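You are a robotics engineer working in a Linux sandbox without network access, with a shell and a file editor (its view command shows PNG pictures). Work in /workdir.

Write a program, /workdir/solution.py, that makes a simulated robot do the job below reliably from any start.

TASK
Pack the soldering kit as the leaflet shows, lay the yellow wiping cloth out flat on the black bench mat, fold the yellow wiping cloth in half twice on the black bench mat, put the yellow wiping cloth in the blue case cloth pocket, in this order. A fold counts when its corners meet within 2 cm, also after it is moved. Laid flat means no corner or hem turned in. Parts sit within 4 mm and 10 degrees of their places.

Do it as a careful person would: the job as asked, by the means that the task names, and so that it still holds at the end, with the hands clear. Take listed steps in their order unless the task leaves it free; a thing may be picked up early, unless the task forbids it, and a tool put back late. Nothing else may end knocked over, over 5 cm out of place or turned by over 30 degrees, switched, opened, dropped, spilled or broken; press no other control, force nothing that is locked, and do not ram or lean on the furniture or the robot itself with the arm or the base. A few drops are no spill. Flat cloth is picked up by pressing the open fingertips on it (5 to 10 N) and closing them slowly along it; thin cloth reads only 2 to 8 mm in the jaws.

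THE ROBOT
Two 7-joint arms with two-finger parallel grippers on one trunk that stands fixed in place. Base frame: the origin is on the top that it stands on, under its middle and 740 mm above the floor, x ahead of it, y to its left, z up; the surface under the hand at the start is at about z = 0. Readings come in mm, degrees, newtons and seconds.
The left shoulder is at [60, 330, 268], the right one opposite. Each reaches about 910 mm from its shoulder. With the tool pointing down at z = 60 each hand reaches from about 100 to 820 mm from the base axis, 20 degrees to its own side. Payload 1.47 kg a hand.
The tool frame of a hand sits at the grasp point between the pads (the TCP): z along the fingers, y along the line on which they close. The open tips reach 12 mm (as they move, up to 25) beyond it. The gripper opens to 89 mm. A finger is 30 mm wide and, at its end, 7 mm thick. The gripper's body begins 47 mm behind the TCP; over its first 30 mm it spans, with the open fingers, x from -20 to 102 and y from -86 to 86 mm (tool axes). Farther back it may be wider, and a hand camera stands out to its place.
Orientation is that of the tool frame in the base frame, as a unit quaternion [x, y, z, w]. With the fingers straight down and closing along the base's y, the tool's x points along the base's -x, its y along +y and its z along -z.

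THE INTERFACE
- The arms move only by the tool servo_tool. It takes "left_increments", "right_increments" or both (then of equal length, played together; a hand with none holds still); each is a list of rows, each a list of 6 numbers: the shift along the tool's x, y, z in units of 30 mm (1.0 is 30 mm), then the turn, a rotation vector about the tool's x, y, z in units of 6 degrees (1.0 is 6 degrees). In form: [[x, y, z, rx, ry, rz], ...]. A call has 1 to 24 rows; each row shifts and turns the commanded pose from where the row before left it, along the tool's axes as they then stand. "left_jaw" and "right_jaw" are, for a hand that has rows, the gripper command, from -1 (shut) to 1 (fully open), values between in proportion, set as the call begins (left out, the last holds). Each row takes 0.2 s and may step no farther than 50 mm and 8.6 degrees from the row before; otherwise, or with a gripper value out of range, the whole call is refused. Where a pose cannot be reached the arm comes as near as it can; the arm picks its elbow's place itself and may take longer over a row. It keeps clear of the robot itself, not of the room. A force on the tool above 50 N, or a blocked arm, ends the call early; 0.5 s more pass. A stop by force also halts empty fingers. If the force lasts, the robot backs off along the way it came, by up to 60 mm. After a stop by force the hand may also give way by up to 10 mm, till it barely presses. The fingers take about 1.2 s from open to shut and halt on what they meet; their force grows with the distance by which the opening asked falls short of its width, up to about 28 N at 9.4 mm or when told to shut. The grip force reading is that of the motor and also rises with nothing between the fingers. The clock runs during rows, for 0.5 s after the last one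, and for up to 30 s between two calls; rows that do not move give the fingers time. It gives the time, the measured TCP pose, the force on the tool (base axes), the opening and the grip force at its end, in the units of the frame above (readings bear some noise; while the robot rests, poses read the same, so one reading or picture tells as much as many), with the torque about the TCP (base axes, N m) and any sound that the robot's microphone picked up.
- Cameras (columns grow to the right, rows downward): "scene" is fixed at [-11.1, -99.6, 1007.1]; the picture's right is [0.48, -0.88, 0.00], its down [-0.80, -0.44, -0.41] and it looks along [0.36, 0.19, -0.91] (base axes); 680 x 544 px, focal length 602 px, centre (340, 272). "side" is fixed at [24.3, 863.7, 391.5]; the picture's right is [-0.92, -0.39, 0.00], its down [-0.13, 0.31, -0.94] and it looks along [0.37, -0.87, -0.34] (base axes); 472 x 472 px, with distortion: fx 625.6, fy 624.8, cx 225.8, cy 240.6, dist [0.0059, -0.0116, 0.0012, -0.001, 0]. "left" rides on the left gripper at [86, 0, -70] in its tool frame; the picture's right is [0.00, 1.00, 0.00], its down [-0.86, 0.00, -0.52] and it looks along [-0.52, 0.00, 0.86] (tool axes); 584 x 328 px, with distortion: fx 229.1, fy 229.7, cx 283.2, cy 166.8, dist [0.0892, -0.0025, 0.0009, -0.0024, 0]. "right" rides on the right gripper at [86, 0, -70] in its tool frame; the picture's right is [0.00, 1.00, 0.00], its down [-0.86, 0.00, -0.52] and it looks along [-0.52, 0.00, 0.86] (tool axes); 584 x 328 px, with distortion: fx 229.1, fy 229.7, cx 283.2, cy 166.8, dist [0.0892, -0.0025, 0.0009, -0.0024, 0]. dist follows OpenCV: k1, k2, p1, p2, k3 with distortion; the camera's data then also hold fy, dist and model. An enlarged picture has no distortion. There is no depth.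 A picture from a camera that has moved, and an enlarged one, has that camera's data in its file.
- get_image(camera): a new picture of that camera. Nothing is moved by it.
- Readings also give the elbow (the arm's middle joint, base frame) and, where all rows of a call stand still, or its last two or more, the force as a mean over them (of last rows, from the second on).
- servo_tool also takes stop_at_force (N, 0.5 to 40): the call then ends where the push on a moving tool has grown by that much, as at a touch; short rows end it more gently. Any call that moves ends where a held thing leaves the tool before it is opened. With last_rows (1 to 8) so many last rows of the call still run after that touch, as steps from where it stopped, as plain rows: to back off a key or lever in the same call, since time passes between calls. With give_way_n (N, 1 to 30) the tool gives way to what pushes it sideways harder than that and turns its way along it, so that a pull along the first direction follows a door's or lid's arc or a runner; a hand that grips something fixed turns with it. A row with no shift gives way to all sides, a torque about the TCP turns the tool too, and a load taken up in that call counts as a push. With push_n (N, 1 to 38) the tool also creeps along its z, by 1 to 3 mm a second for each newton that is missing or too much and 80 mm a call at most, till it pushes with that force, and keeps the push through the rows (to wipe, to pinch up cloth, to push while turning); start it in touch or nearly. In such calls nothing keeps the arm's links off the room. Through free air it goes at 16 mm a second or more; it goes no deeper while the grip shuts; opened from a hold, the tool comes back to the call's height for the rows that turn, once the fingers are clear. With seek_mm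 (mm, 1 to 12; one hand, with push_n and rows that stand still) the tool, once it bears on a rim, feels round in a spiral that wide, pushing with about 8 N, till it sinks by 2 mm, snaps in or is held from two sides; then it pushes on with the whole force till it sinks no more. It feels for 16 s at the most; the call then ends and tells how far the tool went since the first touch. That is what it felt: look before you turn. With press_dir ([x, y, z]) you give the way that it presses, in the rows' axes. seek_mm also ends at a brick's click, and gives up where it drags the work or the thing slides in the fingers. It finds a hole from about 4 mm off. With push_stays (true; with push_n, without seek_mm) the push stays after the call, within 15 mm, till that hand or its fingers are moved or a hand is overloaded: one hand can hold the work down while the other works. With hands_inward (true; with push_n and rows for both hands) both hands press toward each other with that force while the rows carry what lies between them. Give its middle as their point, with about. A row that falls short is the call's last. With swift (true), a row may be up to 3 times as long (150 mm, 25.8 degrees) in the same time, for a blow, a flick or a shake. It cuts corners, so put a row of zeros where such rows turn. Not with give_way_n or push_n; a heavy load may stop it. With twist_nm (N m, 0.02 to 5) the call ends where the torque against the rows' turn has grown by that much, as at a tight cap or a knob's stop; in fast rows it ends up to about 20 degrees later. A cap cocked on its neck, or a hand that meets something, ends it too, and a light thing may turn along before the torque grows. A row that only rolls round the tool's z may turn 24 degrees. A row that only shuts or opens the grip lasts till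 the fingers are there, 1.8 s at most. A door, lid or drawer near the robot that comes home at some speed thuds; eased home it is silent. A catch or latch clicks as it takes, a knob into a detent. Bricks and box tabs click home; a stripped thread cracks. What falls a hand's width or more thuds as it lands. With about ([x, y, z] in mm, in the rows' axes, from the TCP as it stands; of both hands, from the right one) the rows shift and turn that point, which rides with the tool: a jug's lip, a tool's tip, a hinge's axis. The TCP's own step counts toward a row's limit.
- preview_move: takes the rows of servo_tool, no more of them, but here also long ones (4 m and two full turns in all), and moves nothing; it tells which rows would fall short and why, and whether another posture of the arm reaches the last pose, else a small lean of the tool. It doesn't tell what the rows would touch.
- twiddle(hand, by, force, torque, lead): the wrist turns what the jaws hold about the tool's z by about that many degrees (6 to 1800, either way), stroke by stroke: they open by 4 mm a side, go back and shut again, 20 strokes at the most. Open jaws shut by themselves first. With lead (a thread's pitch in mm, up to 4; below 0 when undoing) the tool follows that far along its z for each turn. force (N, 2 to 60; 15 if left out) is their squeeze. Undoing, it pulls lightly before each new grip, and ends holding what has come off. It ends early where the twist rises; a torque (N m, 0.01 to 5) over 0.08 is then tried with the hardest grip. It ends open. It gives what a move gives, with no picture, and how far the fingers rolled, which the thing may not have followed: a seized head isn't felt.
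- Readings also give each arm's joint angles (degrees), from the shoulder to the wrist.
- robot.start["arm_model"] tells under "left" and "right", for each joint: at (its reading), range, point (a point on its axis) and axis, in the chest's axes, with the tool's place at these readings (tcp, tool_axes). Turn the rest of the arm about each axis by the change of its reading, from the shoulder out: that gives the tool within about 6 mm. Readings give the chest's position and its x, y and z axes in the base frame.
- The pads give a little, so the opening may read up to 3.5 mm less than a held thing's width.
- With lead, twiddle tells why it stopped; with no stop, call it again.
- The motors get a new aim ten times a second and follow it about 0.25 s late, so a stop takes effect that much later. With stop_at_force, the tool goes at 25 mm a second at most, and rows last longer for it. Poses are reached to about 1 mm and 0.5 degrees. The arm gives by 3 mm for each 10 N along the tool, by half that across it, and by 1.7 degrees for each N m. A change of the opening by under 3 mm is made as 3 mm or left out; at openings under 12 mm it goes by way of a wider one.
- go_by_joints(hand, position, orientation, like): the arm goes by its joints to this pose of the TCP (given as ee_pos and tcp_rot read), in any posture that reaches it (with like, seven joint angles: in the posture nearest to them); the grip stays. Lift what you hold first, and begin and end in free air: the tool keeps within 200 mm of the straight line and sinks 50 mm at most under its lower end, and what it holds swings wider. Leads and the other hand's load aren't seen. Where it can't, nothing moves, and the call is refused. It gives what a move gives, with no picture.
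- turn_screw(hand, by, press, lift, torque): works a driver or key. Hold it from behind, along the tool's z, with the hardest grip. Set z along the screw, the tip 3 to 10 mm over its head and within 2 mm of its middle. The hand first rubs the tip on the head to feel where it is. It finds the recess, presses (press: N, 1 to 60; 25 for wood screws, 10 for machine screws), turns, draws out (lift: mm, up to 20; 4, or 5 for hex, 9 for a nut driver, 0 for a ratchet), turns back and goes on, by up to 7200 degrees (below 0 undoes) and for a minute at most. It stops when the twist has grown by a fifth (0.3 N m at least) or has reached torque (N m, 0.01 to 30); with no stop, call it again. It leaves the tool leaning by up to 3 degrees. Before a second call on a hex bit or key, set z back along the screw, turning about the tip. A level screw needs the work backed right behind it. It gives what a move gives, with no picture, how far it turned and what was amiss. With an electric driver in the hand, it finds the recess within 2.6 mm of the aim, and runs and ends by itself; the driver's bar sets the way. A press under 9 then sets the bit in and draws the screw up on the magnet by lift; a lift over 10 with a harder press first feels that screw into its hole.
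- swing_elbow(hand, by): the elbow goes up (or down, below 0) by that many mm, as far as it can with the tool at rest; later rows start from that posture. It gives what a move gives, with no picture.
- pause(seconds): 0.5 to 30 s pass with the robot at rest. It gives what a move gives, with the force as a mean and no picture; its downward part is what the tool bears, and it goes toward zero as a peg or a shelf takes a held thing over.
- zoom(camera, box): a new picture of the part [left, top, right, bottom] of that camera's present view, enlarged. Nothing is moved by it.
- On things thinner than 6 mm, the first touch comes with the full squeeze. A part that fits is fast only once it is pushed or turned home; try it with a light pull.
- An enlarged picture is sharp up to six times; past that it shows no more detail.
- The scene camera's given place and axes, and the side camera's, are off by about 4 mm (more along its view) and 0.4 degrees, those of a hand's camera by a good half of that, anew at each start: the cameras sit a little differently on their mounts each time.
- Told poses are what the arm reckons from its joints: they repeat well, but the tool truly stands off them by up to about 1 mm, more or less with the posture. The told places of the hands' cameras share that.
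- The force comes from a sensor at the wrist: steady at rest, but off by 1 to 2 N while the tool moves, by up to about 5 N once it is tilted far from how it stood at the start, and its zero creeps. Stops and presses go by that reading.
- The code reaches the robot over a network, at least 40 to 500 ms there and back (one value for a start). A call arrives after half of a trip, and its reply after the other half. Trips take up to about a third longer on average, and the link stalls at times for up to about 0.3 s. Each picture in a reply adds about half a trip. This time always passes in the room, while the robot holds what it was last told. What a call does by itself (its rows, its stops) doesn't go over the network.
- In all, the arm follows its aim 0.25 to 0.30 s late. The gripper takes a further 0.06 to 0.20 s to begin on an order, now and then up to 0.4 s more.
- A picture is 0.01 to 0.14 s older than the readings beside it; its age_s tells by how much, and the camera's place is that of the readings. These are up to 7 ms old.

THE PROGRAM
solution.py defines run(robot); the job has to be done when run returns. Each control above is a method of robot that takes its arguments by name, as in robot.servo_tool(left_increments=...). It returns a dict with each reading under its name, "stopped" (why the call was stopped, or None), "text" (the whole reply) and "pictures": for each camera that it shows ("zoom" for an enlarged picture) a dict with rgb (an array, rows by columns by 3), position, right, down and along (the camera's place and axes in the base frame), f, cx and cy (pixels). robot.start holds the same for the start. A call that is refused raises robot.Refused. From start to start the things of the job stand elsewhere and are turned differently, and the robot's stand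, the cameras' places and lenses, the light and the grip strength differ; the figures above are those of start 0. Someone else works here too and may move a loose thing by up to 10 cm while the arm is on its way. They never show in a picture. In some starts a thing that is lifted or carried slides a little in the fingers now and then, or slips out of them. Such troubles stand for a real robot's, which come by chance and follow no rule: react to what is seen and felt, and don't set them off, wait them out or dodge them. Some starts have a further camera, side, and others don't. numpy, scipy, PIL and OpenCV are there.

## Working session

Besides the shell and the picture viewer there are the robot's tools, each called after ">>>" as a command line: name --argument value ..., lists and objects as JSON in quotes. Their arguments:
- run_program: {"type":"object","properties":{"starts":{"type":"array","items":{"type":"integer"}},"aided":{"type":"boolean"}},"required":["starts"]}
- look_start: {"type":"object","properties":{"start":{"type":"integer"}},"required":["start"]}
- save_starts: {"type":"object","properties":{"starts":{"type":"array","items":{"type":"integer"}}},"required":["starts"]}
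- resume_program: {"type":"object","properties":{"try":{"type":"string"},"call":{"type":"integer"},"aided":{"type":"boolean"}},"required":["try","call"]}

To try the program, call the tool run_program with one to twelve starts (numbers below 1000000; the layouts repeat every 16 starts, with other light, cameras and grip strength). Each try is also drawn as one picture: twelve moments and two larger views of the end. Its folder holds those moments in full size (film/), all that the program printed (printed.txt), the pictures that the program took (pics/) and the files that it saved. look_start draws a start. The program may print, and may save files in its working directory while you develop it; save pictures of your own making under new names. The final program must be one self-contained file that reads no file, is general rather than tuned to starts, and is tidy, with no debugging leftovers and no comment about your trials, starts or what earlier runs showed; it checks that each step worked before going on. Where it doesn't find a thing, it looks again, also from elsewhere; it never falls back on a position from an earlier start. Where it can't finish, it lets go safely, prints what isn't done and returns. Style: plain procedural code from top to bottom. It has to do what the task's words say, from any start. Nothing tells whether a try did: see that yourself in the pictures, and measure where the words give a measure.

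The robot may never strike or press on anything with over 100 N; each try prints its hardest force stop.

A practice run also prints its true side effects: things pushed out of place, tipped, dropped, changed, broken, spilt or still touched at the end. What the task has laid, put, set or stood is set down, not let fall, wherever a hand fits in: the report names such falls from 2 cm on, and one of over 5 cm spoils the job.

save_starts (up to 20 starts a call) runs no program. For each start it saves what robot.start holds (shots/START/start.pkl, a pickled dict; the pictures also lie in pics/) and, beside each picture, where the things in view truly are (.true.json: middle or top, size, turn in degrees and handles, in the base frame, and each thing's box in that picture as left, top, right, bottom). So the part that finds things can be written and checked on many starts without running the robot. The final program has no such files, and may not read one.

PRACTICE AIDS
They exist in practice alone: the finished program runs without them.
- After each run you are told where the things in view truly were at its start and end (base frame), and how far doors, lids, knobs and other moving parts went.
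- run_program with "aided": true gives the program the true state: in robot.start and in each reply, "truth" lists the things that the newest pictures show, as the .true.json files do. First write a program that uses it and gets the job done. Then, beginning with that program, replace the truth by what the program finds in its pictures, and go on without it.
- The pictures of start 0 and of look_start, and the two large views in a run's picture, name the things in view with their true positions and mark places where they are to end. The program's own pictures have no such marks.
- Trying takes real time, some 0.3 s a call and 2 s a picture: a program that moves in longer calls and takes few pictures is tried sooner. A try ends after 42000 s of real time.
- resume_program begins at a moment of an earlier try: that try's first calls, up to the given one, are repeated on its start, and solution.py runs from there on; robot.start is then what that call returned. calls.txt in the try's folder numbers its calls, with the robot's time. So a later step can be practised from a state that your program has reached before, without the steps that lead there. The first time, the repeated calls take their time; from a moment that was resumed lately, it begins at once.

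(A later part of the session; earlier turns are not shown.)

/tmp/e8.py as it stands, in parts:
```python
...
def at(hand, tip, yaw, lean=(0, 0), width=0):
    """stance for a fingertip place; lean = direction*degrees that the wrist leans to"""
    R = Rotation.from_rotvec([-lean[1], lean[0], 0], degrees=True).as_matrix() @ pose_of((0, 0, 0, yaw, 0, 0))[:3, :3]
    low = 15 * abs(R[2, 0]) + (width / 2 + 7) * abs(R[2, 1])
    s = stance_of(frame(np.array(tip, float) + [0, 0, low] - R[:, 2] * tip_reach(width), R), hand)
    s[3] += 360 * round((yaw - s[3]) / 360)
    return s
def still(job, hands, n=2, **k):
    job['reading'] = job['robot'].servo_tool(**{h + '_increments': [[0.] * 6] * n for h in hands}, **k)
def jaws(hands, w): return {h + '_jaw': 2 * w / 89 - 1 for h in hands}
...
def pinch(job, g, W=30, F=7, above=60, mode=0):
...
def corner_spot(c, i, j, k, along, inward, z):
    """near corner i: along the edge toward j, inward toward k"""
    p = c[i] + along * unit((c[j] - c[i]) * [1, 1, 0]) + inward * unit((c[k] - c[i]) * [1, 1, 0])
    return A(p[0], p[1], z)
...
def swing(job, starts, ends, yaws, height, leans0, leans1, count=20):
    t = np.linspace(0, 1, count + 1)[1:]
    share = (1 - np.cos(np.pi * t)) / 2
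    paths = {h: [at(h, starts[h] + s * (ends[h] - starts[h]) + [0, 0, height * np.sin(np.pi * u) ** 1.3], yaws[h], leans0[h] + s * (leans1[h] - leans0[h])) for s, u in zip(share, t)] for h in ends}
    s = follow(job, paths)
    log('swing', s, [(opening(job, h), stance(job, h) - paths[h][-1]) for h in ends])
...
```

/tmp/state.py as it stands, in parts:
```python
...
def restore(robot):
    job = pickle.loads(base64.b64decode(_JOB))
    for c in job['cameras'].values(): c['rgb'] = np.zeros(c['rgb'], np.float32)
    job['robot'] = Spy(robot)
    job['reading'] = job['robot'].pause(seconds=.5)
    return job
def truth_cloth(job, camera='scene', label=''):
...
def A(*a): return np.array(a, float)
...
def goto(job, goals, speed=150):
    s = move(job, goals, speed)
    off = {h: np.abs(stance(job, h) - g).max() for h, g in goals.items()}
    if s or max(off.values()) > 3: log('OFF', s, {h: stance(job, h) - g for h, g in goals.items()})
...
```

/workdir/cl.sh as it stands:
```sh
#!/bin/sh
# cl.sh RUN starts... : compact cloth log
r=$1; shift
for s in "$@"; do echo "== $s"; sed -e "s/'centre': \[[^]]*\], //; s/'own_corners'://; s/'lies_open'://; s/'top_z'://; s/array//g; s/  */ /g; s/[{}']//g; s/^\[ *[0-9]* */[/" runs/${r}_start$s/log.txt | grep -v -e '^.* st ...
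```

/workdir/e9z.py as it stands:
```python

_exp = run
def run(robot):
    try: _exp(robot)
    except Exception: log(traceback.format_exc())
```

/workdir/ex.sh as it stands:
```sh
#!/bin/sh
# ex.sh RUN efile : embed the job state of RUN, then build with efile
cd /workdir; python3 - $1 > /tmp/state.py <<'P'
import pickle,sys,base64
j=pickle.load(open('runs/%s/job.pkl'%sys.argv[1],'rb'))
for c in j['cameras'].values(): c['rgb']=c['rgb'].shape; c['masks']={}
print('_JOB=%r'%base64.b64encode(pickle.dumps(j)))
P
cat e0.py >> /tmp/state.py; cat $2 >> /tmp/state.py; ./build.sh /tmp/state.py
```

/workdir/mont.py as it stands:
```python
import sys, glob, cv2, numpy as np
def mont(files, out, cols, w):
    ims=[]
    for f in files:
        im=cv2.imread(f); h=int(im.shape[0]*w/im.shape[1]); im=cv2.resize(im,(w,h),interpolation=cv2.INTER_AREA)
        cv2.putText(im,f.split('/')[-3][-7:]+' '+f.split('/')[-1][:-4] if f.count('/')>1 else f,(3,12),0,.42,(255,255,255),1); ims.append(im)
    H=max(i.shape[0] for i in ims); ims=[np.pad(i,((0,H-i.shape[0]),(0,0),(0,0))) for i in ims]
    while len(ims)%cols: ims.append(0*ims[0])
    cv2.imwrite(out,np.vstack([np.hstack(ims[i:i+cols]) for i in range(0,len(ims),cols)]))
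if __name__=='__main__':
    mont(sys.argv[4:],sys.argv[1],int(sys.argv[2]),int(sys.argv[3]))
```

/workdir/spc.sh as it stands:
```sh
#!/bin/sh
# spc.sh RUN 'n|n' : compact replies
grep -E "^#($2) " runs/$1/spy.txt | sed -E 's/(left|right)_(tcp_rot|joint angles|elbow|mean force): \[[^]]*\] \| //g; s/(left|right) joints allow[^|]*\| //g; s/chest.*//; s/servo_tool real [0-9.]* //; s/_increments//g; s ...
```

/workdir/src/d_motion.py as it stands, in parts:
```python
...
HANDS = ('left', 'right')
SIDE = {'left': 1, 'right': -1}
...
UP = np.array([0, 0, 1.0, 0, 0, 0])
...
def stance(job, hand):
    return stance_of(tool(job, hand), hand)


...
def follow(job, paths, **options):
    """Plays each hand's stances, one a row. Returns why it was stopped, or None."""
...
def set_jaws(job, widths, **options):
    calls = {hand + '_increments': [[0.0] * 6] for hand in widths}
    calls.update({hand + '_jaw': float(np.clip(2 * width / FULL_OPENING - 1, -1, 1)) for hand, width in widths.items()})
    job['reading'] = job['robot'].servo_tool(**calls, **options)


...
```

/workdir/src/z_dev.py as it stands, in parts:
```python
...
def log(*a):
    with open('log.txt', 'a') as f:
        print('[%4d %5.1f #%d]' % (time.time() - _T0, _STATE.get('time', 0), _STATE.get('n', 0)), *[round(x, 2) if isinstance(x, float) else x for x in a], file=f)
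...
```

View /workdir/v/m.png

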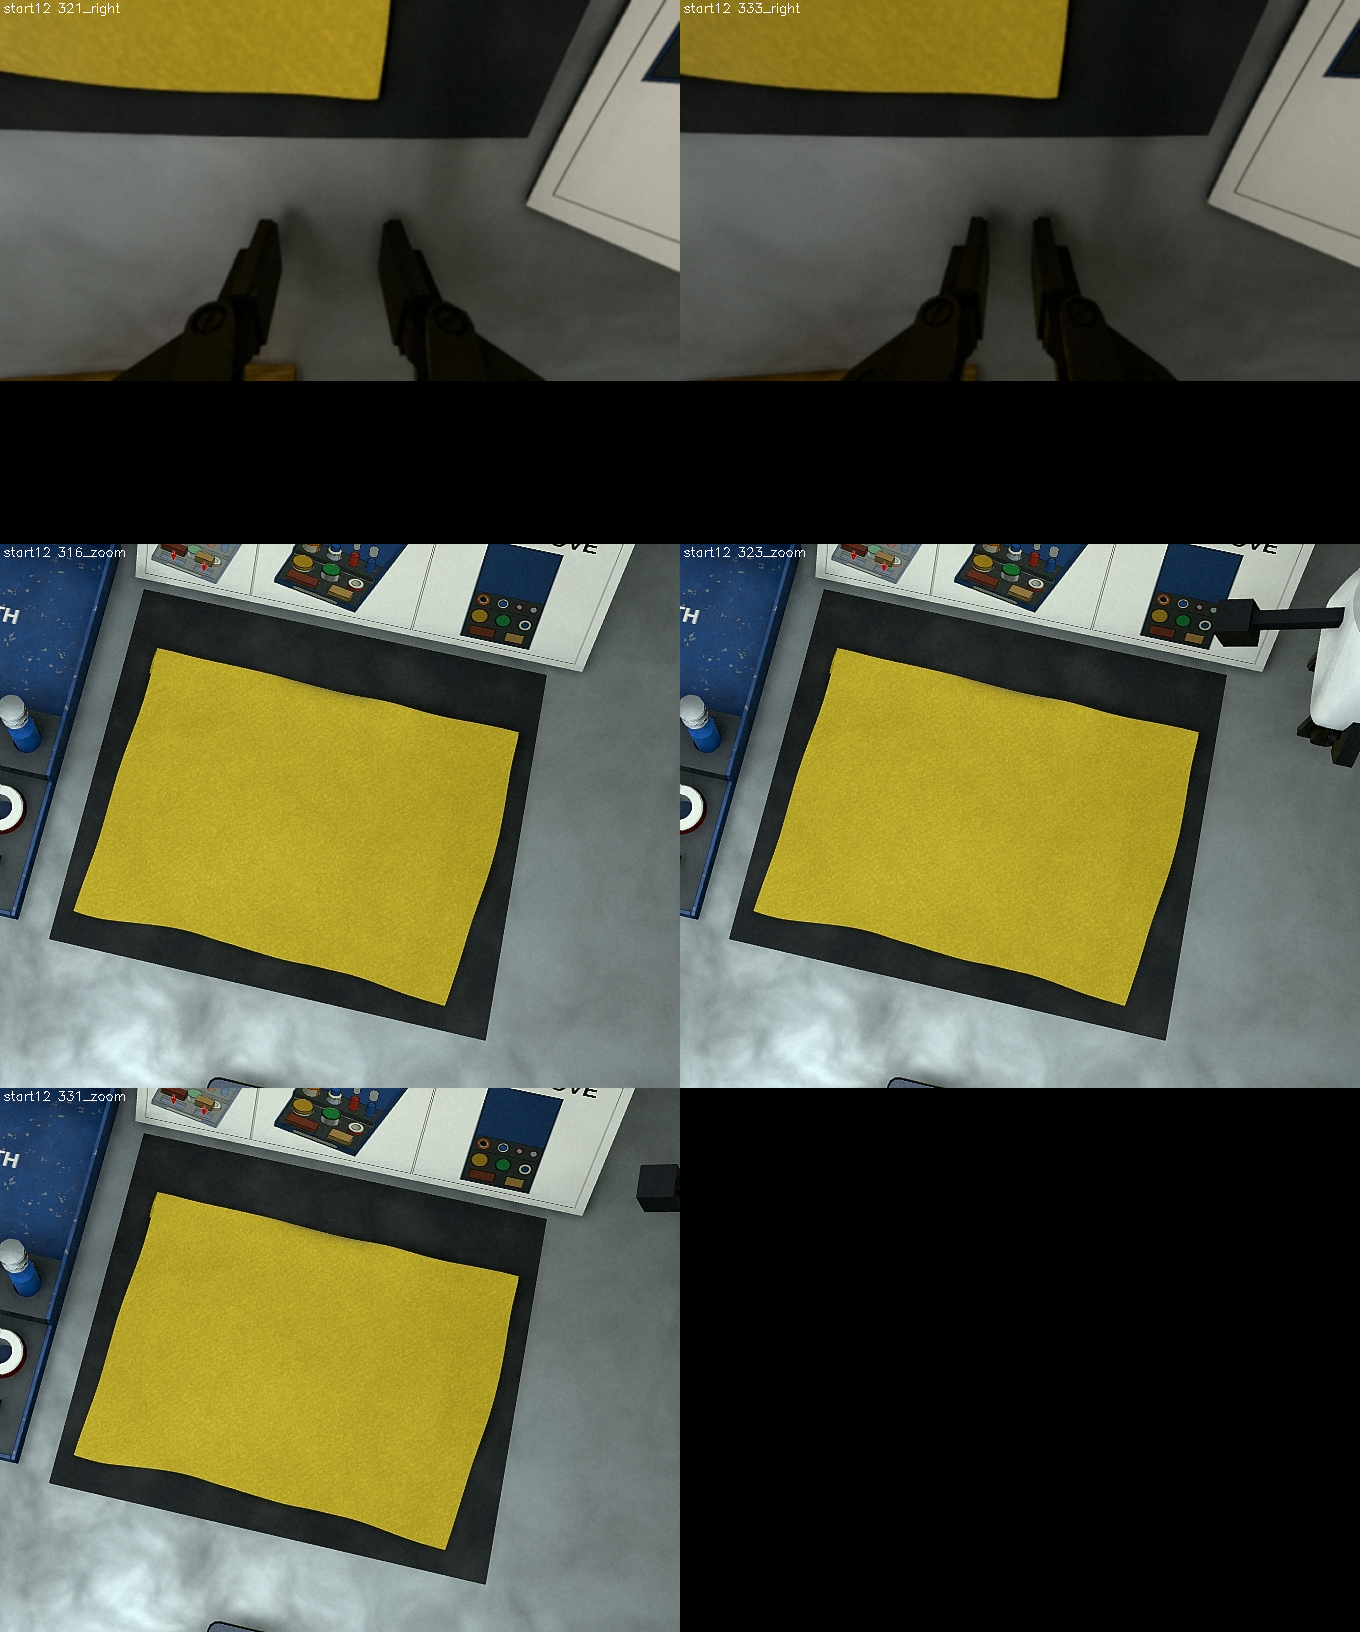

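```bash
cd /workdir; cat runs/022_start12/log.txt | cut -c1-300 | grep -v centre; ./spc.sh 022_start12 '8|9|10|11|12'; grep -E "^#(9|10|11) " runs/022_start12/spy.txt | grep -oE "(left|right)_joint angles: [^|]*|stopped[^|]*|[^|]*fell short[^|]*"
```

```text
#8 sim 441.7 {'left': 9, 'right': 9} L[211.1, 148.9, 131.4] | Lforce: [0.9, 1.4, 0.4] | Ltq: [-0.2, 0.13, -0.02] | Lo: 19.5 | Lgf: 0.0 | R[206.0, -128.9, 130.2] | Rforce: [0.6, -0.2, -0.5] | Rtq: [0.02, 0.08, 0.02] | Ro: 19.5 | Rgf: 0.1 | 
#9 sim 443.9 {'left': 6, 'right': 6} L[212.3, 149.1, 31.2] | Lforce: [0.8, 1.4, 0.7] | Ltq: [-0.2, 0.12, -0.03] | Lo: 19.5 | Lgf: 0.1 | R[206.1, -129.0, 31.0] | Rforce: [0.5, -0.5, -0.2] | Rtq: [0.07, 0.07, 0.02] | Ro: 19.5 | Rgf: 0.0 | 
#10 sim 445.3 {'left': 3, 'right': 3, 'push_n': 5} L[212.6, 148.5, 28.3] | Lforce: [0.3, 3.6, 3.8] | Ltq: [-0.24, 0.06, -0.02] | Lo: 19.5 | Lgf: 0.1 | R[206.7, -128.0, 29.4] | Rforce: [1.0, 0.6, 0.0] | Rtq: [-0.08, 0.11, 0.02] | Ro: 20.5 | Rgf: 0.6 | 
#11 sim 446.2 {'left': 5, 'right': 5, 'push_n': 5} L[212.2, 148.6, 28.5] | Lforce: [-0.9, 0.9, 4.2] | Ltq: [-0.16, 0.15, -0.02] | Lo: 19.5 | Lgf: 0.7 | R[206.5, -128.4, 29.7] | Rforce: [0.7, 0.1, 1.5] | Rtq: [0.01, 0.09, 0.02] | Ro: 20.0 | Rgf: 0.4 | 
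#12 sim 448.2 {'left': 6, 'right': 6} L[212.8, 149.1, 128.7] | Lforce: [0.9, 1.4, 0.2] | Ltq: [-0.2, 0.13, -0.02] | Lo: 19.5 | Lgf: 0.0 | R[206.6, -128.6, 128.4] | Rforce: [0.4, 0.0, -0.3] | Rtq: [0.01, 0.05, 0.02] | Ro: 19.5 | Rgf: 0.0 | 
left_joint angles: [59.9, -19.4, -13.8, 175.6, -11.6, 23.7, -32.9] 
right_joint angles: [43.5, -16.4, 13.6, 173.3, 9.9, 23.0, -42.7] 
left_joint angles: [60.1, -18.2, -14.0, 175.4, -11.4, 22.7, -33.2] 
right_joint angles: [43.3, -15.5, 13.7, 173.0, 9.7, 22.6, -42.7] 
left_joint angles: [60.2, -18.2, -14.0, 175.4, -11.3, 22.9, -33.2] 
right_joint angles: [43.2, -15.7, 13.8, 173.0, 9.6, 22.8, -42.6] 
stopped in row 1 (right hand): the force on the tool passed its limit at 50 N (the readings are from after the stop); the commanded pose is now the measured one
```

```bash
cd /workdir; grep -E "^#(10|11) " runs/022_start12/spy.txt | sed -E 's/(left|right)_(tcp_rot|elbow|joint angles|ft_torque|opening|grasp_force): [^|]*\| //g' | cut -c1-1100
```

```text
#10 servo_tool real 8.9 sim 445.3 {'left_increments': 3, 'right_increments': 3, 'push_n': 5} time: 445.3 | left_ee_pos: [212.6, 148.5, 28.3] | left_force: [0.3, 3.6, 3.8] | left_mean force: [0.33, 1.68, 3.52] | right_ee_pos: [206.7, -128.0, 29.4] | right_force: [1.0, 0.6, 0.0] | right_mean force: [-0.59, -1.79, 5.9] | left joints allow a turn about the tool's z of: [180.0, -230.0] | right joints allow a turn about the tool's z of: [180.0, -180.0] | chest position: [0.1, 0.2, 267.9] | chest axes: [[1.0, 0.0, 0.0], [0.0, 1.0, -0.0003], [0.0, 0.0003, 1.0]]
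#11 servo_tool real 7.6 sim 446.2 {'left_increments': 5, 'right_increments': 5, 'push_n': 5} time: 446.2 | left_ee_pos: [212.2, 148.6, 28.5] | left_force: [-0.9, 0.9, 4.2] | right_ee_pos: [206.5, -128.4, 29.7] | right_force: [0.7, 0.1, 1.5] | left joints allow a turn about the tool's z of: [180.0, -230.0] | right joints allow a turn about the tool's z of: [180.0, -180.0] | chest position: [0.1, 0.1, 267.9] | chest axes: [[1.0, 0.0, 0.0001], [0.0, 1.0, 0.0001], [-0.0001, -0.0001, 1.0]] | stops so far: 1, the hardest at 50 N | stopped in row 1 (right hand): the force on the tool passed its limit at 50 N (the readings are from after the stop); the commanded pose is now the measured one
```

```bash
cd /workdir; cat >> e1c.py <<'P'
def pinch_retry(job, g, W=44, above=120):
    failed = pinch(job, g, W, 7, above, 2)
    for _ in range(2):
        if failed: failed = pinch(job, {h: g[h] for h in failed}, W, 10, 15, 2)
    return failed
def slide(job, shifts, n, **k):
    s = follow(job, {h: np.linspace(stance(job, h), stance(job, h) + np.r_[d, 0, 0, 0], n + 1)[1:] for h, d in shifts.items()}, **k)
    log('slide', bool(s), [(stance(job, h)[:3], np.array(job['reading'][h + '_force'])) for h in shifts])
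P
cat > /tmp/x.py <<'P'
def run(robot):
    job = restore(robot); robot = job['robot']
    c = truth_cloth(job, 'left', 'c')
    m = job['mat'][:3, 3]
    W = 44
    g = {'right': at('right', corner_spot(c, 2, 3, 1, 17, W / 2 + 16, 4), -90, width=W), 'left': at('left', corner_spot(c, 3, 2, 0, 17, W / 2 + 16, 6), 90, width=W)}
    if pinch_retry(job, g, W, 150): return
    def both(x, z, y=m[1], half=148, lean=0): return {h: at(h, (x, y + SIDE[h] * half, z), 90 * SIDE[h], (lean, 0)) for h in HANDS}
    goto(job, both(400, 110, m[1] - 170))
    goto(job, both(270, 255, m[1] - 100))
    goto(job, both(160, 255, lean=20))
    follow(job, {h: np.vstack([np.linspace(stance(job, h), both(160, 220, lean=20)[h], 3)[1:], np.linspace(both(160, 220, lean=20)[h], both(350, 35)[h], 13)[1:], np.linspace(both(350, 35)[h], both(400, 24)[h], 5)[1:], np.linspace(both(400, 24)[h], both(380, 6)[h], 5)[1:]]) for h in HANDS})
    truth_cloth(job, 'left', 'laid')
    still(job, HANDS, 3, push_n=9)
    slide(job, {h: A(26, 0, 0) for h in HANDS}, 4, **jaws(HANDS, W + 6))
    truth_cloth(job, 'left', 'opened')
    slide(job, {h: A(22, 5 * SIDE[h], 0) for h in HANDS}, 4, push_n=4)
    goto(job, {h: stance(job, h) + 120 * UP for h in HANDS})
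    goto(job, {'left': A(420, 300, 250, 0, 0, 0), 'right': A(260, -330, 250, 0, 0, 0)}, 240)
    c = truth_cloth(job, label='flat')
P
cat e1c.py /tmp/x.py e9z.py > /tmp/e8.py; ./ex.sh 011_start12 /tmp/e8.py
```

```text
(no output)
```

>>> resume_program --try "018_start12" --call 252 --aided true

```text
start 12: the program ran to its end; ended at 431 s after 22 calls; force stops 0; side effects: none; picture: runs/023_start12/film.png
truly, at the start (base frame, mm): orange gas can middle [455.0, -57.0, 55.0], turned 147.0 degrees; heat gel bottle middle [426.0, 22.0, 40.0], turned 18.0 degrees; red fitting brush middle [281.0, 63.0, 13.0], turned -71.0 degrees; blue fitting brush middle [280.0, 0.0, 13.0], turned -90.0 degrees; small flux tin middle [353.0, -80.0, 18.0], turned 10.0 degrees; green solder reel middle [382.0, 130.0, 23.0], turned -97.0 degrees; red tape spool middle [153.0, -70.0, 14.0], turned 13.0 degrees; brown abrasive block middle [244.0, -71.0, 15.0], turned 41.0 degrees; small olive box middle [214.0, 135.0, 16.0], turned -163.0 degrees; yellow wiping cloth middle [309.0, -221.0, 6.0], its own corners [[175.0, -148.0, 3.0], [168.0, -327.0, 1.0], [441.0, -354.0, 1.0], [446.0, -119.0, 4.0]], 64% lying open; black bench mat top [322.0, 0.0, 2.0], turned 90.0 degrees; blue case cloth pocket top [431.0, 330.0, 4.0], turned 90.0 degrees; yellow pipe tail middle [363.0, -386.0, 49.0], turned 90.0 degrees; blue pipe tail middle [311.0, -386.0, 49.0], turned 90.0 degrees; soldering kit leaflet middle [595.0, -10.0, 133.0], turned -90.0 degrees; red pipe tail middle [259.0, -386.0, 49.0], turned 90.0 degrees
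truly, at the end (base frame, mm): orange gas can middle [314.0, 404.0, 57.0], turned 148.0 degrees; heat gel bottle middle [316.0, 343.0, 42.0], turned 17.0 degrees; red fitting brush middle [315.0, 292.0, 64.0], turned 179.0 degrees; blue fitting brush middle [315.0, 247.0, 64.0], turned 167.0 degrees; small flux tin middle [252.0, 400.0, 20.0], turned 11.0 degrees; green solder reel middle [252.0, 326.0, 25.0], turned -97.0 degrees; red tape spool middle [252.0, 257.0, 16.0], turned 15.0 degrees; brown abrasive block middle [195.0, 379.0, 17.0], turned 90.0 degrees; small olive box middle [196.0, 274.0, 18.0], turned -90.0 degrees; yellow wiping cloth middle [318.0, 4.0, 5.0], its own corners [[184.0, 174.0, 5.0], [187.0, -155.0, 3.0], [400.0, -161.0, 5.0], [426.0, 144.0, 4.0]], 84% lying open; black bench mat top [322.0, 0.0, 2.0], turned 90.0 degrees; blue case cloth pocket top [431.0, 330.0, 4.0], turned 90.0 degrees; red pipe tail middle [259.0, -386.0, 49.0], turned 90.0 degrees; blue pipe tail middle [311.0, -386.0, 49.0], turned 90.0 degrees; green pipe tail middle [207.0, -386.0, 49.0], turned 90.0 degrees; yellow pipe tail middle [363.0, -386.0, 49.0], turned 90.0 degrees
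```

```bash
cd /workdir; ./cl.sh 023 12; P=runs/023_start12/pics; ls $P/*.png; tail -12 runs/023_start12/calls.txt | cut -c1-60;  python3 mont.py v/m.png 3 500 $(ls $P/*.png | tail -3)
```

```text
== 12
[389.2 #2] c  24.0, [[197, -149, 3], [175, -315, 1], [448, -363, 1], [444, -26, 4]], 0.79
[407.0 #10] pinch (44, 7, 2) 6.0 [[(2.8, 8.7), (2.8, 4.5)], [(7.2, 0.1), (7.2, 0.1)], [(2.5, 18.2), (2.5, 17.5)]] [(2.5, 17.9), (2.5, 18.5)] False
[419.0 #15] laid  25.0, [[178, 176, 5], [174, -149, 3], [385, -162, 3], [398, 157, 3]], 0.78
[422.3 #17] slide False [(([404.5, 148.6, 26.5]), ([0.3, 1.2, 0.9])), (([ 404.3, -147.2, 29.7]), ([ 0.5, -0.2, -0.2]))]
[422.3 #18] opened  28.0, [[178, 176, 4], [174, -149, 3], [387, -159, 3], [407, 150, 3]], 0.81
[424.2 #19] slide False [(([426.4, 153.4, 26.2]), ([-1.6, 0.5, 3.6])), (([ 425. , -151.2, 26.2]), ([-3.6, 1.6, 5.4]))]
[430.4 #22] flat  26.0, [[184, 174, 5], [187, -155, 3], [400, -161, 5], [426, 144, 4]], 0.84
runs/023_start12/pics/292_left.png
runs/023_start12/pics/294_left.png
runs/023_start12/pics/308_left.png
runs/023_start12/pics/311_left.png
runs/023_start12/pics/315_zoom.png
263 409.0 s servo_tool
264 411.6 s servo_tool
265 413.8 s servo_tool
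266 419.0 s servo_tool
267 419.2 s get_image
268 420.7 s servo_tool
269 422.3 s servo_tool
270 422.6 s get_image
271 424.2 s servo_tool
272 426.4 s servo_tool
273 430.4 s servo_tool
274 430.7 s zoom
```

View /workdir/v/m.png

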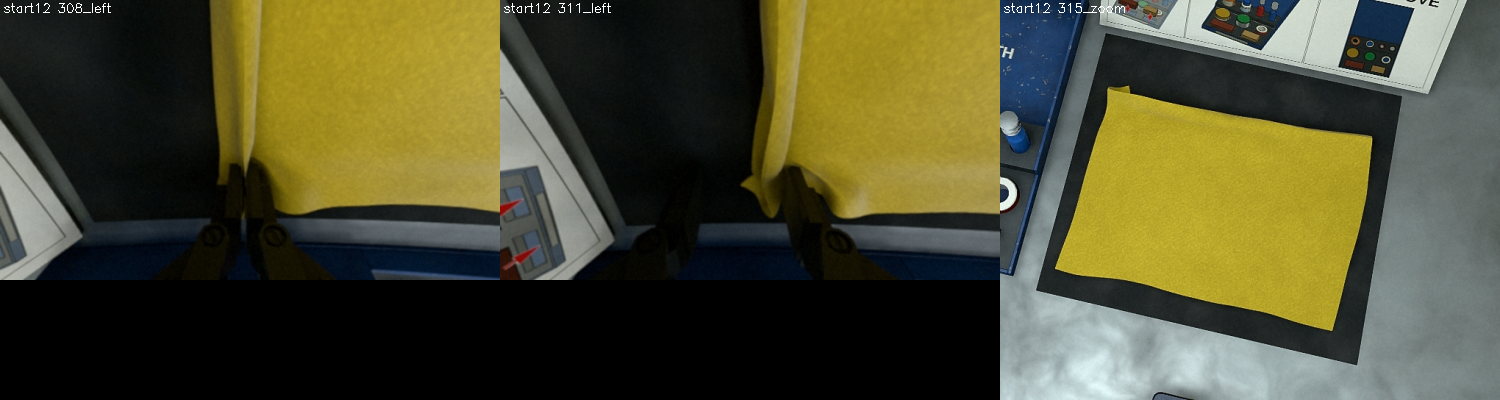

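```bash
cd /workdir; grep -E "^#(14|16|17|19) " runs/023_start12/spy.txt | sed -E 's/(left|right)_(tcp_rot|elbow|joint angles|ft_torque): [^|]*\| //g; s/(left|right) joints allow[^|]*\| //g; s/chest position.*chest axes[^|]*//' | cut -c1-600
```

```text
#14 servo_tool real 66.7 sim 419.0 {'left_increments': 22, 'right_increments': 22} time: 419.0 | left_ee_pos: [379.8, 147.7, 31.6] | left_force: [0.5, 0.5, 4.6] | left_opening: 2.5 | left_grasp_force: 18.1 | right_ee_pos: [380.6, -142.5, 35.1] | right_force: [-4.1, 6.6, 12.6] | right_opening: 2.8 | right_grasp_force: 18.9 | 
#16 servo_tool real 22.9 sim 420.7 {'left_increments': 3, 'right_increments': 3, 'push_n': 9} time: 420.7 | left_ee_pos: [379.5, 147.9, 29.6] | left_force: [0.1, -0.1, 5.2] | left_mean force: [-0.13, -0.01, 5.24] | left_opening: 2.5 | left_grasp_force: 18.5 | right_ee_pos: [379.8, -143.8, 35.6] | right_force: [-3.1, 4.8, 10.0] | right_mean force: [-3.14, 5.2, 10.5] | right_opening: 2.8 | right_grasp_force: 18.6 | 
#17 servo_tool real 24.6 sim 422.3 {'left_increments': 4, 'right_increments': 4, 'left_jaw': 0.12359550561797761, 'right_jaw': 0.12359550561797761} time: 422.3 | left_ee_pos: [404.5, 148.6, 26.5] | left_force: [0.3, 1.2, 0.9] | left_opening: 50.0 | left_grasp_force: 0.1 | right_ee_pos: [404.3, -147.2, 29.7] | right_force: [0.5, -0.2, -0.2] | right_opening: 50.0 | right_grasp_force: 0.1 | 
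#19 servo_tool real 23.2 sim 424.2 {'left_increments': 4, 'right_increments': 4, 'push_n': 4} time: 424.2 | left_ee_pos: [426.4, 153.4, 26.2] | left_force: [-1.6, 0.5, 3.6] | left_opening: 50.5 | left_grasp_force: 1.8 | right_ee_pos: [425.0, -151.2, 26.2] | right_force: [-3.6, 1.6, 5.4] | right_opening: 51.2 | right_grasp_force: 2.6 | 
```

```bash
cd /workdir; cat >> e1c.py <<'P'
def fold_y(job, c, W=44, tail=4, short=52, hz=10, lean=(0, 0)):
    b = W / 2 + tail
    starts = {'left': corner_spot(c, 2, 1, 3, 16, b, 6), 'right': corner_spot(c, 1, 2, 0, 16, b, 6)}
    g = {h: at(h, starts[h], 0, width=W) for h in HANDS}
    goto(job, {'left': A(starts['left'][0], c[3][1], 200, 0, 0, 0), 'right': g['right'] + 150 * UP}, 240)
    if pinch_retry(job, g, W, 100): return False
    c = truth_cloth(job, 'left', 'pinched')
    ends = {'left': corner_spot(c, 3, 0, 2, 16, short, 4 + hz), 'right': corner_spot(c, 0, 3, 1, 16, short, 4 + hz)}
    zero = {h: A(0, 0) for h in HANDS}
    swing(job, {h: starts[h] + [0, 0, 10] for h in starts}, ends, {h: 0 for h in HANDS}, 95, zero, {h: A(*lean) for h in HANDS})
    truth_cloth(job, 'left', 'over')
    return True
P
cat > /tmp/x.py <<'P'
def run(robot):
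    job = restore(robot); robot = job['robot']
    m = job['mat'][:3, 3]
    slide(job, {h: A(0, -2 * SIDE[h], 0) for h in HANDS}, 2, **jaws(HANDS, 14))
    still(job, HANDS, 3, push_n=6)
    truth_cloth(job, 'left', 'pressed')
    slide(job, {h: A(30, 0, 0) for h in HANDS}, 5, push_n=6, **jaws(HANDS, 62))
    truth_cloth(job, 'left', 'opened')
    slide(job, {h: A(15, 6 * SIDE[h], 0) for h in HANDS}, 3, push_n=4)
    goto(job, {h: stance(job, h) + 120 * UP for h in HANDS})
    goto(job, {'left': A(420, 300, 250, 0, 0, 0), 'right': A(260, -330, 250, 0, 0, 0)}, 240)
    c = truth_cloth(job, label='flat')
    if min(c[2][0] - c[1][0], c[3][0] - c[0][0]) > 258:
        fold_y(job, c)
P
cat e1c.py /tmp/x.py e9z.py > /tmp/e8.py; ./ex.sh 011_start12 /tmp/e8.py
```

```text
(no output)
```

>>> resume_program --try "023_start12" --call 267 --aided true

```text
start 12: the program ran to its end; ended at 434 s after 10 calls; force stops 0; side effects: none; picture: runs/024_start12/film.png
truly, at the start (base frame, mm): orange gas can middle [455.0, -57.0, 55.0], turned 147.0 degrees; heat gel bottle middle [426.0, 22.0, 40.0], turned 18.0 degrees; red fitting brush middle [281.0, 63.0, 13.0], turned -71.0 degrees; blue fitting brush middle [280.0, 0.0, 13.0], turned -90.0 degrees; small flux tin middle [353.0, -80.0, 18.0], turned 10.0 degrees; green solder reel middle [382.0, 130.0, 23.0], turned -97.0 degrees; red tape spool middle [153.0, -70.0, 14.0], turned 13.0 degrees; brown abrasive block middle [244.0, -71.0, 15.0], turned 41.0 degrees; small olive box middle [214.0, 135.0, 16.0], turned -163.0 degrees; yellow wiping cloth middle [309.0, -221.0, 6.0], its own corners [[175.0, -148.0, 3.0], [168.0, -327.0, 1.0], [441.0, -354.0, 1.0], [446.0, -119.0, 4.0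]], 64% lying open; black bench mat top [322.0, 0.0, 2.0], turned 90.0 degrees; blue case cloth pocket top [431.0, 330.0, 4.0], turned 90.0 degrees; yellow pipe tail middle [363.0, -386.0, 49.0], turned 90.0 degrees; blue pipe tail middle [311.0, -386.0, 49.0], turned 90.0 degrees; soldering kit leaflet middle [595.0, -10.0, 133.0], turned -90.0 degrees; red pipe tail middle [259.0, -386.0, 49.0], turned 90.0 degrees
truly, at the end (base frame, mm): orange gas can middle [314.0, 404.0, 57.0], turned 148.0 degrees; heat gel bottle middle [316.0, 343.0, 42.0], turned 17.0 degrees; red fitting brush middle [315.0, 292.0, 64.0], turned 179.0 degrees; blue fitting brush middle [315.0, 247.0, 64.0], turned 167.0 degrees; small flux tin middle [252.0, 400.0, 20.0], turned 11.0 degrees; green solder reel middle [252.0, 326.0, 25.0], turned -97.0 degrees; red tape spool middle [252.0, 257.0, 16.0], turned 15.0 degrees; brown abrasive block middle [195.0, 379.0, 17.0], turned 90.0 degrees; small olive box middle [196.0, 274.0, 18.0], turned -90.0 degrees; yellow wiping cloth middle [319.0, 1.0, 5.0], its own corners [[183.0, 171.0, 5.0], [190.0, -158.0, 3.0], [417.0, -160.0, 3.0], [421.0, 143.0, 3.0]], 83% lying open; black bench mat top [322.0, 0.0, 2.0], turned 90.0 degrees; blue case cloth pocket top [431.0, 330.0, 4.0], turned 90.0 degrees; red pipe tail middle [259.0, -386.0, 49.0], turned 90.0 degrees; blue pipe tail middle [311.0, -386.0, 49.0], turned 90.0 degrees; green pipe tail middle [207.0, -386.0, 49.0], turned 90.0 degrees; yellow pipe tail middle [363.0, -386.0, 49.0], turned 90.0 degrees
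```

```bash
cd /workdir; ./cl.sh 024 12; P=runs/024_start12/pics; ls $P/*.png; tail -22 runs/024_start12/calls.txt | cut -c1-60 | paste - - - -;  python3 mont.py v/m.png 3 500 $(ls $P/*.png | tail -6)
```

```text
== 12
[421.8 #2] slide False [(([379. , 146.9, 30.2]), ([0.7, 1.8, 1.6])), (([ 379.2, -145.6, 29.5]), ([-0.4, -0.4, 2.9]))]
[423.2 #4] pressed  22.0, [[178, 176, 4], [174, -149, 3], [386, -162, 2], [398, 157, 3]], 0.78
[425.3 #5] slide False [(([407.7, 146.3, 23.1]), ([-2.8, 1.6, 6.1])), (([ 408.1, -145.2, 24. ]), ([-0.7, 0.5, 2. ]))]
[425.3 #6] opened  27.0, [[179, 176, 5], [176, -150, 3], [417, -160, 3], [407, 152, 3]], 0.86
[427.0 #7] slide False [(([423.3, 152.2, 23.3]), ([-1.3, 0.2, 3.8])), (([ 422.3, -149.7, 23.6]), ([-2.2, 0.2, 3.3]))]
[433.2 #10] flat  29.0, [[183, 171, 5], [190, -158, 3], [417, -160, 3], [421, 143, 3]], 0.83
runs/024_start12/pics/309_left.png
runs/024_start12/pics/313_left.png
runs/024_start12/pics/315_left.png
runs/024_start12/pics/320_zoom.png
256 392.7 s servo_tool	257 395.1 s servo_tool	258 396.6 s servo_tool	259 402.6 s servo_tool
260 404.3 s servo_tool	261 405.8 s servo_tool	262 407.0 s servo_tool	263 409.0 s servo_tool
264 411.6 s servo_tool	265 413.8 s servo_tool	266 419.0 s servo_tool	267 419.2 s get_image
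268 420.6 s pause	269 421.8 s servo_tool	270 423.2 s servo_tool	271 423.4 s get_image
272 425.3 s servo_tool	273 425.6 s get_image	274 427.0 s servo_tool	275 429.2 s servo_tool
276 433.2 s servo_tool	277 433.5 s zoom		
```

View /workdir/v/m.png

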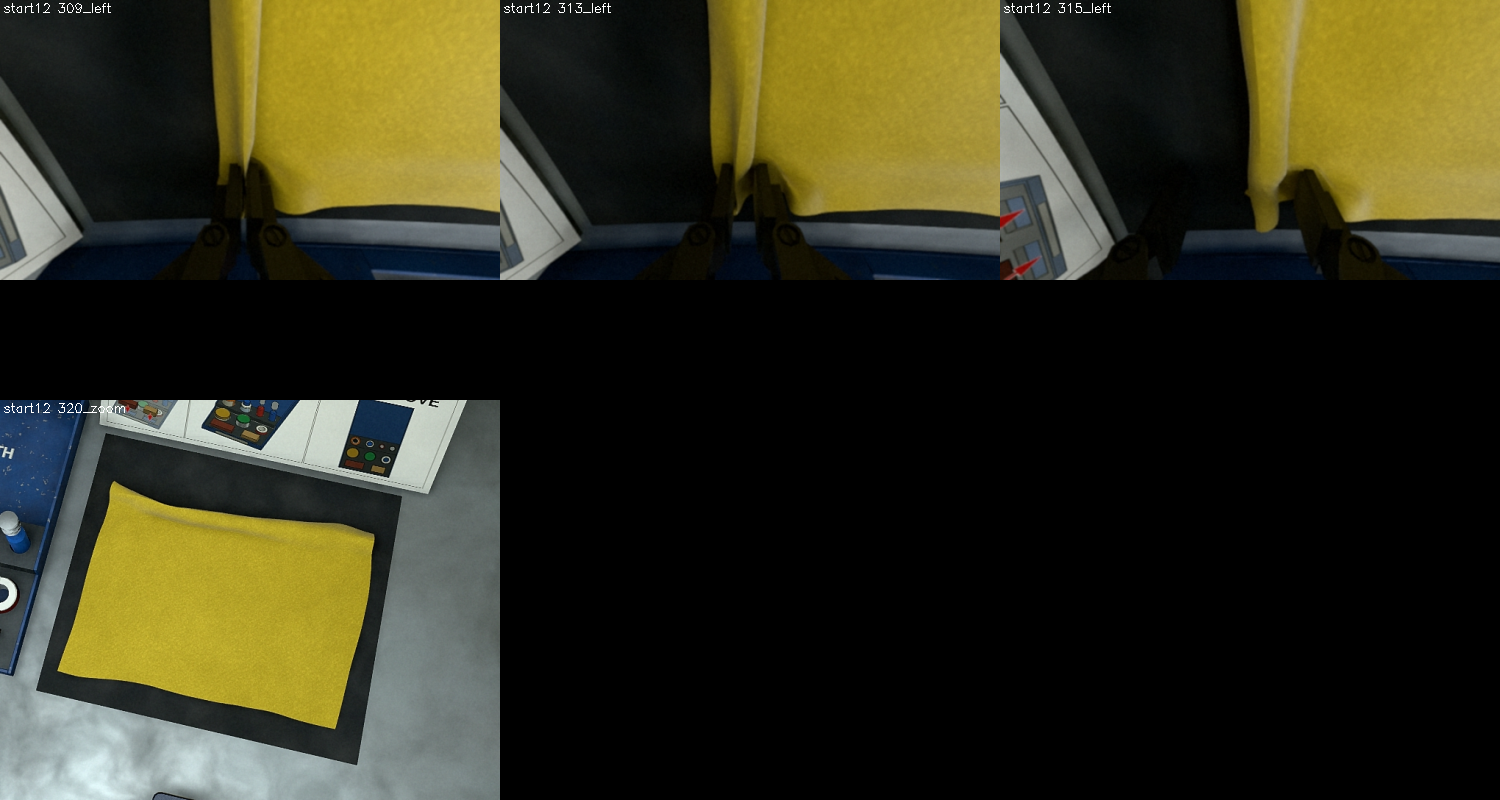

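```bash
cd /workdir
cat >> e1c.py <<'P'
def drag(job, spots, goals, yaws, F=5, W=0):
    set_jaws(job, {h: W for h in spots})
    g = {h: at(h, spots[h], yaws[h], width=W) for h in spots}
    goto(job, {h: s + 70 * UP for h, s in g.items()}, 220)
    goto(job, g)
    still(job, g, 4, push_n=F)
    n = int(max(np.linalg.norm((goals[h] - spots[h])[:2]) for h in g) / 9) + 2
    slide(job, {h: (goals[h] - spots[h]) * [1, 1, 0] for h in g}, n, push_n=F)
    goto(job, {h: stance(job, h) + 100 * UP for h in g})
def lift_lay(job, spots, yaws, leans, d, half, back, cams=('left',)):
    """spots: pinched places; d: direction of laying; half: hanging length; the fold ends half - back beyond the spots"""
    def P(s, z): return {h: at(h, np.r_[(spots[h] + s * d)[:2], z], yaws[h], leans[h]) for h in spots}
    goto(job, P(0, 40))
    truth_cloth(job, 'scene', 'raised')
    goto(job, P(-back * .5, half - 20), 120)
    goto(job, P(-back - 15, half + 8), 120)
    truth_cloth(job, 'scene', 'hanging')
    way = [P(-back - 15, half + 8), P(-back + 15, half - 22), P(-back + half - 45, 32), P(-back + half - 12, 16)]
    follow(job, {h: np.vstack([np.linspace(a[h], b[h], n + 1)[1:] for a, b, n in zip(way, way[1:], (4, 12, 4))]) for h in spots})
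    truth_cloth(job, cams[0], 'laid')
    slide(job, {h: 22 * d for h in spots}, 3, **jaws(spots, 50))
    goto(job, {h: stance(job, h) + np.r_[10 * d[:2], 90, 0, 0, 0] for h in spots})
P
cat > /tmp/x.py <<'P'
def run(robot):
    job = restore(robot); robot = job['robot']
    m = job['mat'][:3, 3]
    c = truth_cloth(job, label='c')
    for _ in range(2):
        spots = {'left': corner_spot(c, 3, 2, 0, 16, 6, 8), 'right': corner_spot(c, 2, 3, 1, 16, 6, 8)}
        goto(job, {'left': A(420, 200, 200, 90, 0, 0), 'right': A(420, -200, 200, -90, 0, 0)}, 240)
        drag(job, spots, {h: A(462, m[1] + SIDE[h] * 156, 0) for h in HANDS}, {'left': 90, 'right': -90})
        goto(job, {'left': A(420, 300, 250, 0, 0, 0), 'right': A(260, -330, 250, 0, 0, 0)}, 240)
        c = truth_cloth(job, label='flat')
        if min(c[2][0] - c[1][0], c[3][0] - c[0][0]) > 262: break
    else: return
    spots = {'left': (c[2] + c[3]) / 2 + A(-17, 0, 3), 'right': (c[0] + c[1]) / 2 + A(17, 0, 3)}
    yaws = {h: 0 for h in HANDS}; leans = {h: A(0, 0) for h in HANDS}
    if pinch_retry(job, {h: at(h, spots[h], 0, width=44) for h in HANDS}, 44, 120): return
    lift_lay(job, spots, yaws, leans, A(0, 1, 0), 165, 85)
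    goto(job, {'left': A(420, 300, 280, 0, 0, 0), 'right': A(260, -330, 280, 0, 0, 0)}, 240)
    c = truth_cloth(job, label='fold 1')
P
cat e1c.py /tmp/x.py e9z.py > /tmp/e8.py; ./ex.sh 011_start12 /tmp/e8.py
```

```text
(no output)
```

>>> resume_program --try "024_start12" --call 277 --aided true

```text
start 12: the program ran to its end; ended at 474 s after 20 calls; force stops 0; side effects: none; picture: runs/025_start12/film.png
truly, at the start (base frame, mm): orange gas can middle [455.0, -57.0, 55.0], turned 147.0 degrees; heat gel bottle middle [426.0, 22.0, 40.0], turned 18.0 degrees; red fitting brush middle [281.0, 63.0, 13.0], turned -71.0 degrees; blue fitting brush middle [280.0, 0.0, 13.0], turned -90.0 degrees; small flux tin middle [353.0, -80.0, 18.0], turned 10.0 degrees; green solder reel middle [382.0, 130.0, 23.0], turned -97.0 degrees; red tape spool middle [153.0, -70.0, 14.0], turned 13.0 degrees; brown abrasive block middle [244.0, -71.0, 15.0], turned 41.0 degrees; small olive box middle [214.0, 135.0, 16.0], turned -163.0 degrees; yellow wiping cloth middle [309.0, -221.0, 6.0], its own corners [[175.0, -148.0, 3.0], [168.0, -327.0, 1.0], [441.0, -354.0, 1.0], [446.0, -119.0, 4.0]], 64% lying open; black bench mat top [322.0, 0.0, 2.0], turned 90.0 degrees; blue case cloth pocket top [431.0, 330.0, 4.0], turned 90.0 degrees; yellow pipe tail middle [363.0, -386.0, 49.0], turned 90.0 degrees; blue pipe tail middle [311.0, -386.0, 49.0], turned 90.0 degrees; soldering kit leaflet middle [595.0, -10.0, 133.0], turned -90.0 degrees; red pipe tail middle [259.0, -386.0, 49.0], turned 90.0 degrees
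truly, at the end (base frame, mm): orange gas can middle [314.0, 404.0, 57.0], turned 148.0 degrees; heat gel bottle middle [316.0, 343.0, 42.0], turned 17.0 degrees; red fitting brush middle [315.0, 292.0, 64.0], turned 179.0 degrees; blue fitting brush middle [315.0, 247.0, 64.0], turned 167.0 degrees; small flux tin middle [252.0, 400.0, 20.0], turned 11.0 degrees; green solder reel middle [252.0, 326.0, 25.0], turned -97.0 degrees; red tape spool middle [252.0, 257.0, 16.0], turned 15.0 degrees; brown abrasive block middle [195.0, 379.0, 17.0], turned 90.0 degrees; small olive box middle [196.0, 274.0, 18.0], turned -90.0 degrees; yellow wiping cloth middle [366.0, 16.0, 4.0], its own corners [[227.0, 180.0, 5.0], [233.0, -145.0, 3.0], [454.0, -147.0, 8.0], [457.0, 161.0, 3.0]], 86% lying open; black bench mat top [322.0, 0.0, 2.0], turned 90.0 degrees; blue case cloth pocket top [431.0, 330.0, 4.0], turned 90.0 degrees; red pipe tail middle [259.0, -386.0, 49.0], turned 90.0 degrees; green pipe tail middle [207.0, -386.0, 49.0], turned 90.0 degrees; blue pipe tail middle [311.0, -386.0, 49.0], turned 90.0 degrees; yellow pipe tail middle [363.0, -386.0, 49.0], turned 90.0 degrees
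```

```bash
cd /workdir; ./cl.sh 025 12; P=runs/025_start12/pics; grep -E "zoom|image" runs/025_start12/calls.txt | tail -7 | cut -c1-60 | paste - - - -;  python3 mont.py v/m.png 3 500 $(ls $P/*.png | tail -6)
```

```text
== 12
[434.9 #2] c  29.0, [[183, 171, 5], [190, -158, 3], [417, -160, 3], [421, 143, 3]], 0.83
[448.5 #8] slide False [(([461.7, 151.1, 28.1]), ([-3. , -4.2, 6.3])), (([ 462.6, -153.2, 28.8]), ([-2.1, 2.4, 5. ]))]
[450.5 #9] OFF None left: ([ 0.8, 4.3, -1.7, 0.2, -0.4, -0.1]), right: ([-1.1, -1.8, -2.7, -0.2, -0.3, -0. ])
[454.5 #11] flat  16.0, [[218, 177, 4], [227, -147, 3], [453, -148, 5], [455, 162, 3]], 0.88
[467.5 #17] slide False [(([461.7, 153.6, 28.8]), ([-1.1, -2. , 4.8])), (([ 461.8, -152. , 28.5]), ([-2. , 2.7, 4.6]))]
[469.5 #18] OFF None left: ([-0.2, 2.1, -2.4, 0.1, -0.2, -0.2]), right: ([ 0.5, -3.2, -2.9, -0.2, -0.4, -0.1])
[473.5 #20] flat  17.0, [[227, 180, 5], [233, -145, 3], [454, -147, 8], [457, 161, 3]], 0.86
267 419.2 s get_image	271 423.4 s get_image	273 425.6 s get_image	277 433.5 s zoom
279 435.1 s zoom	288 454.8 s zoom	297 473.7 s zoom	
```

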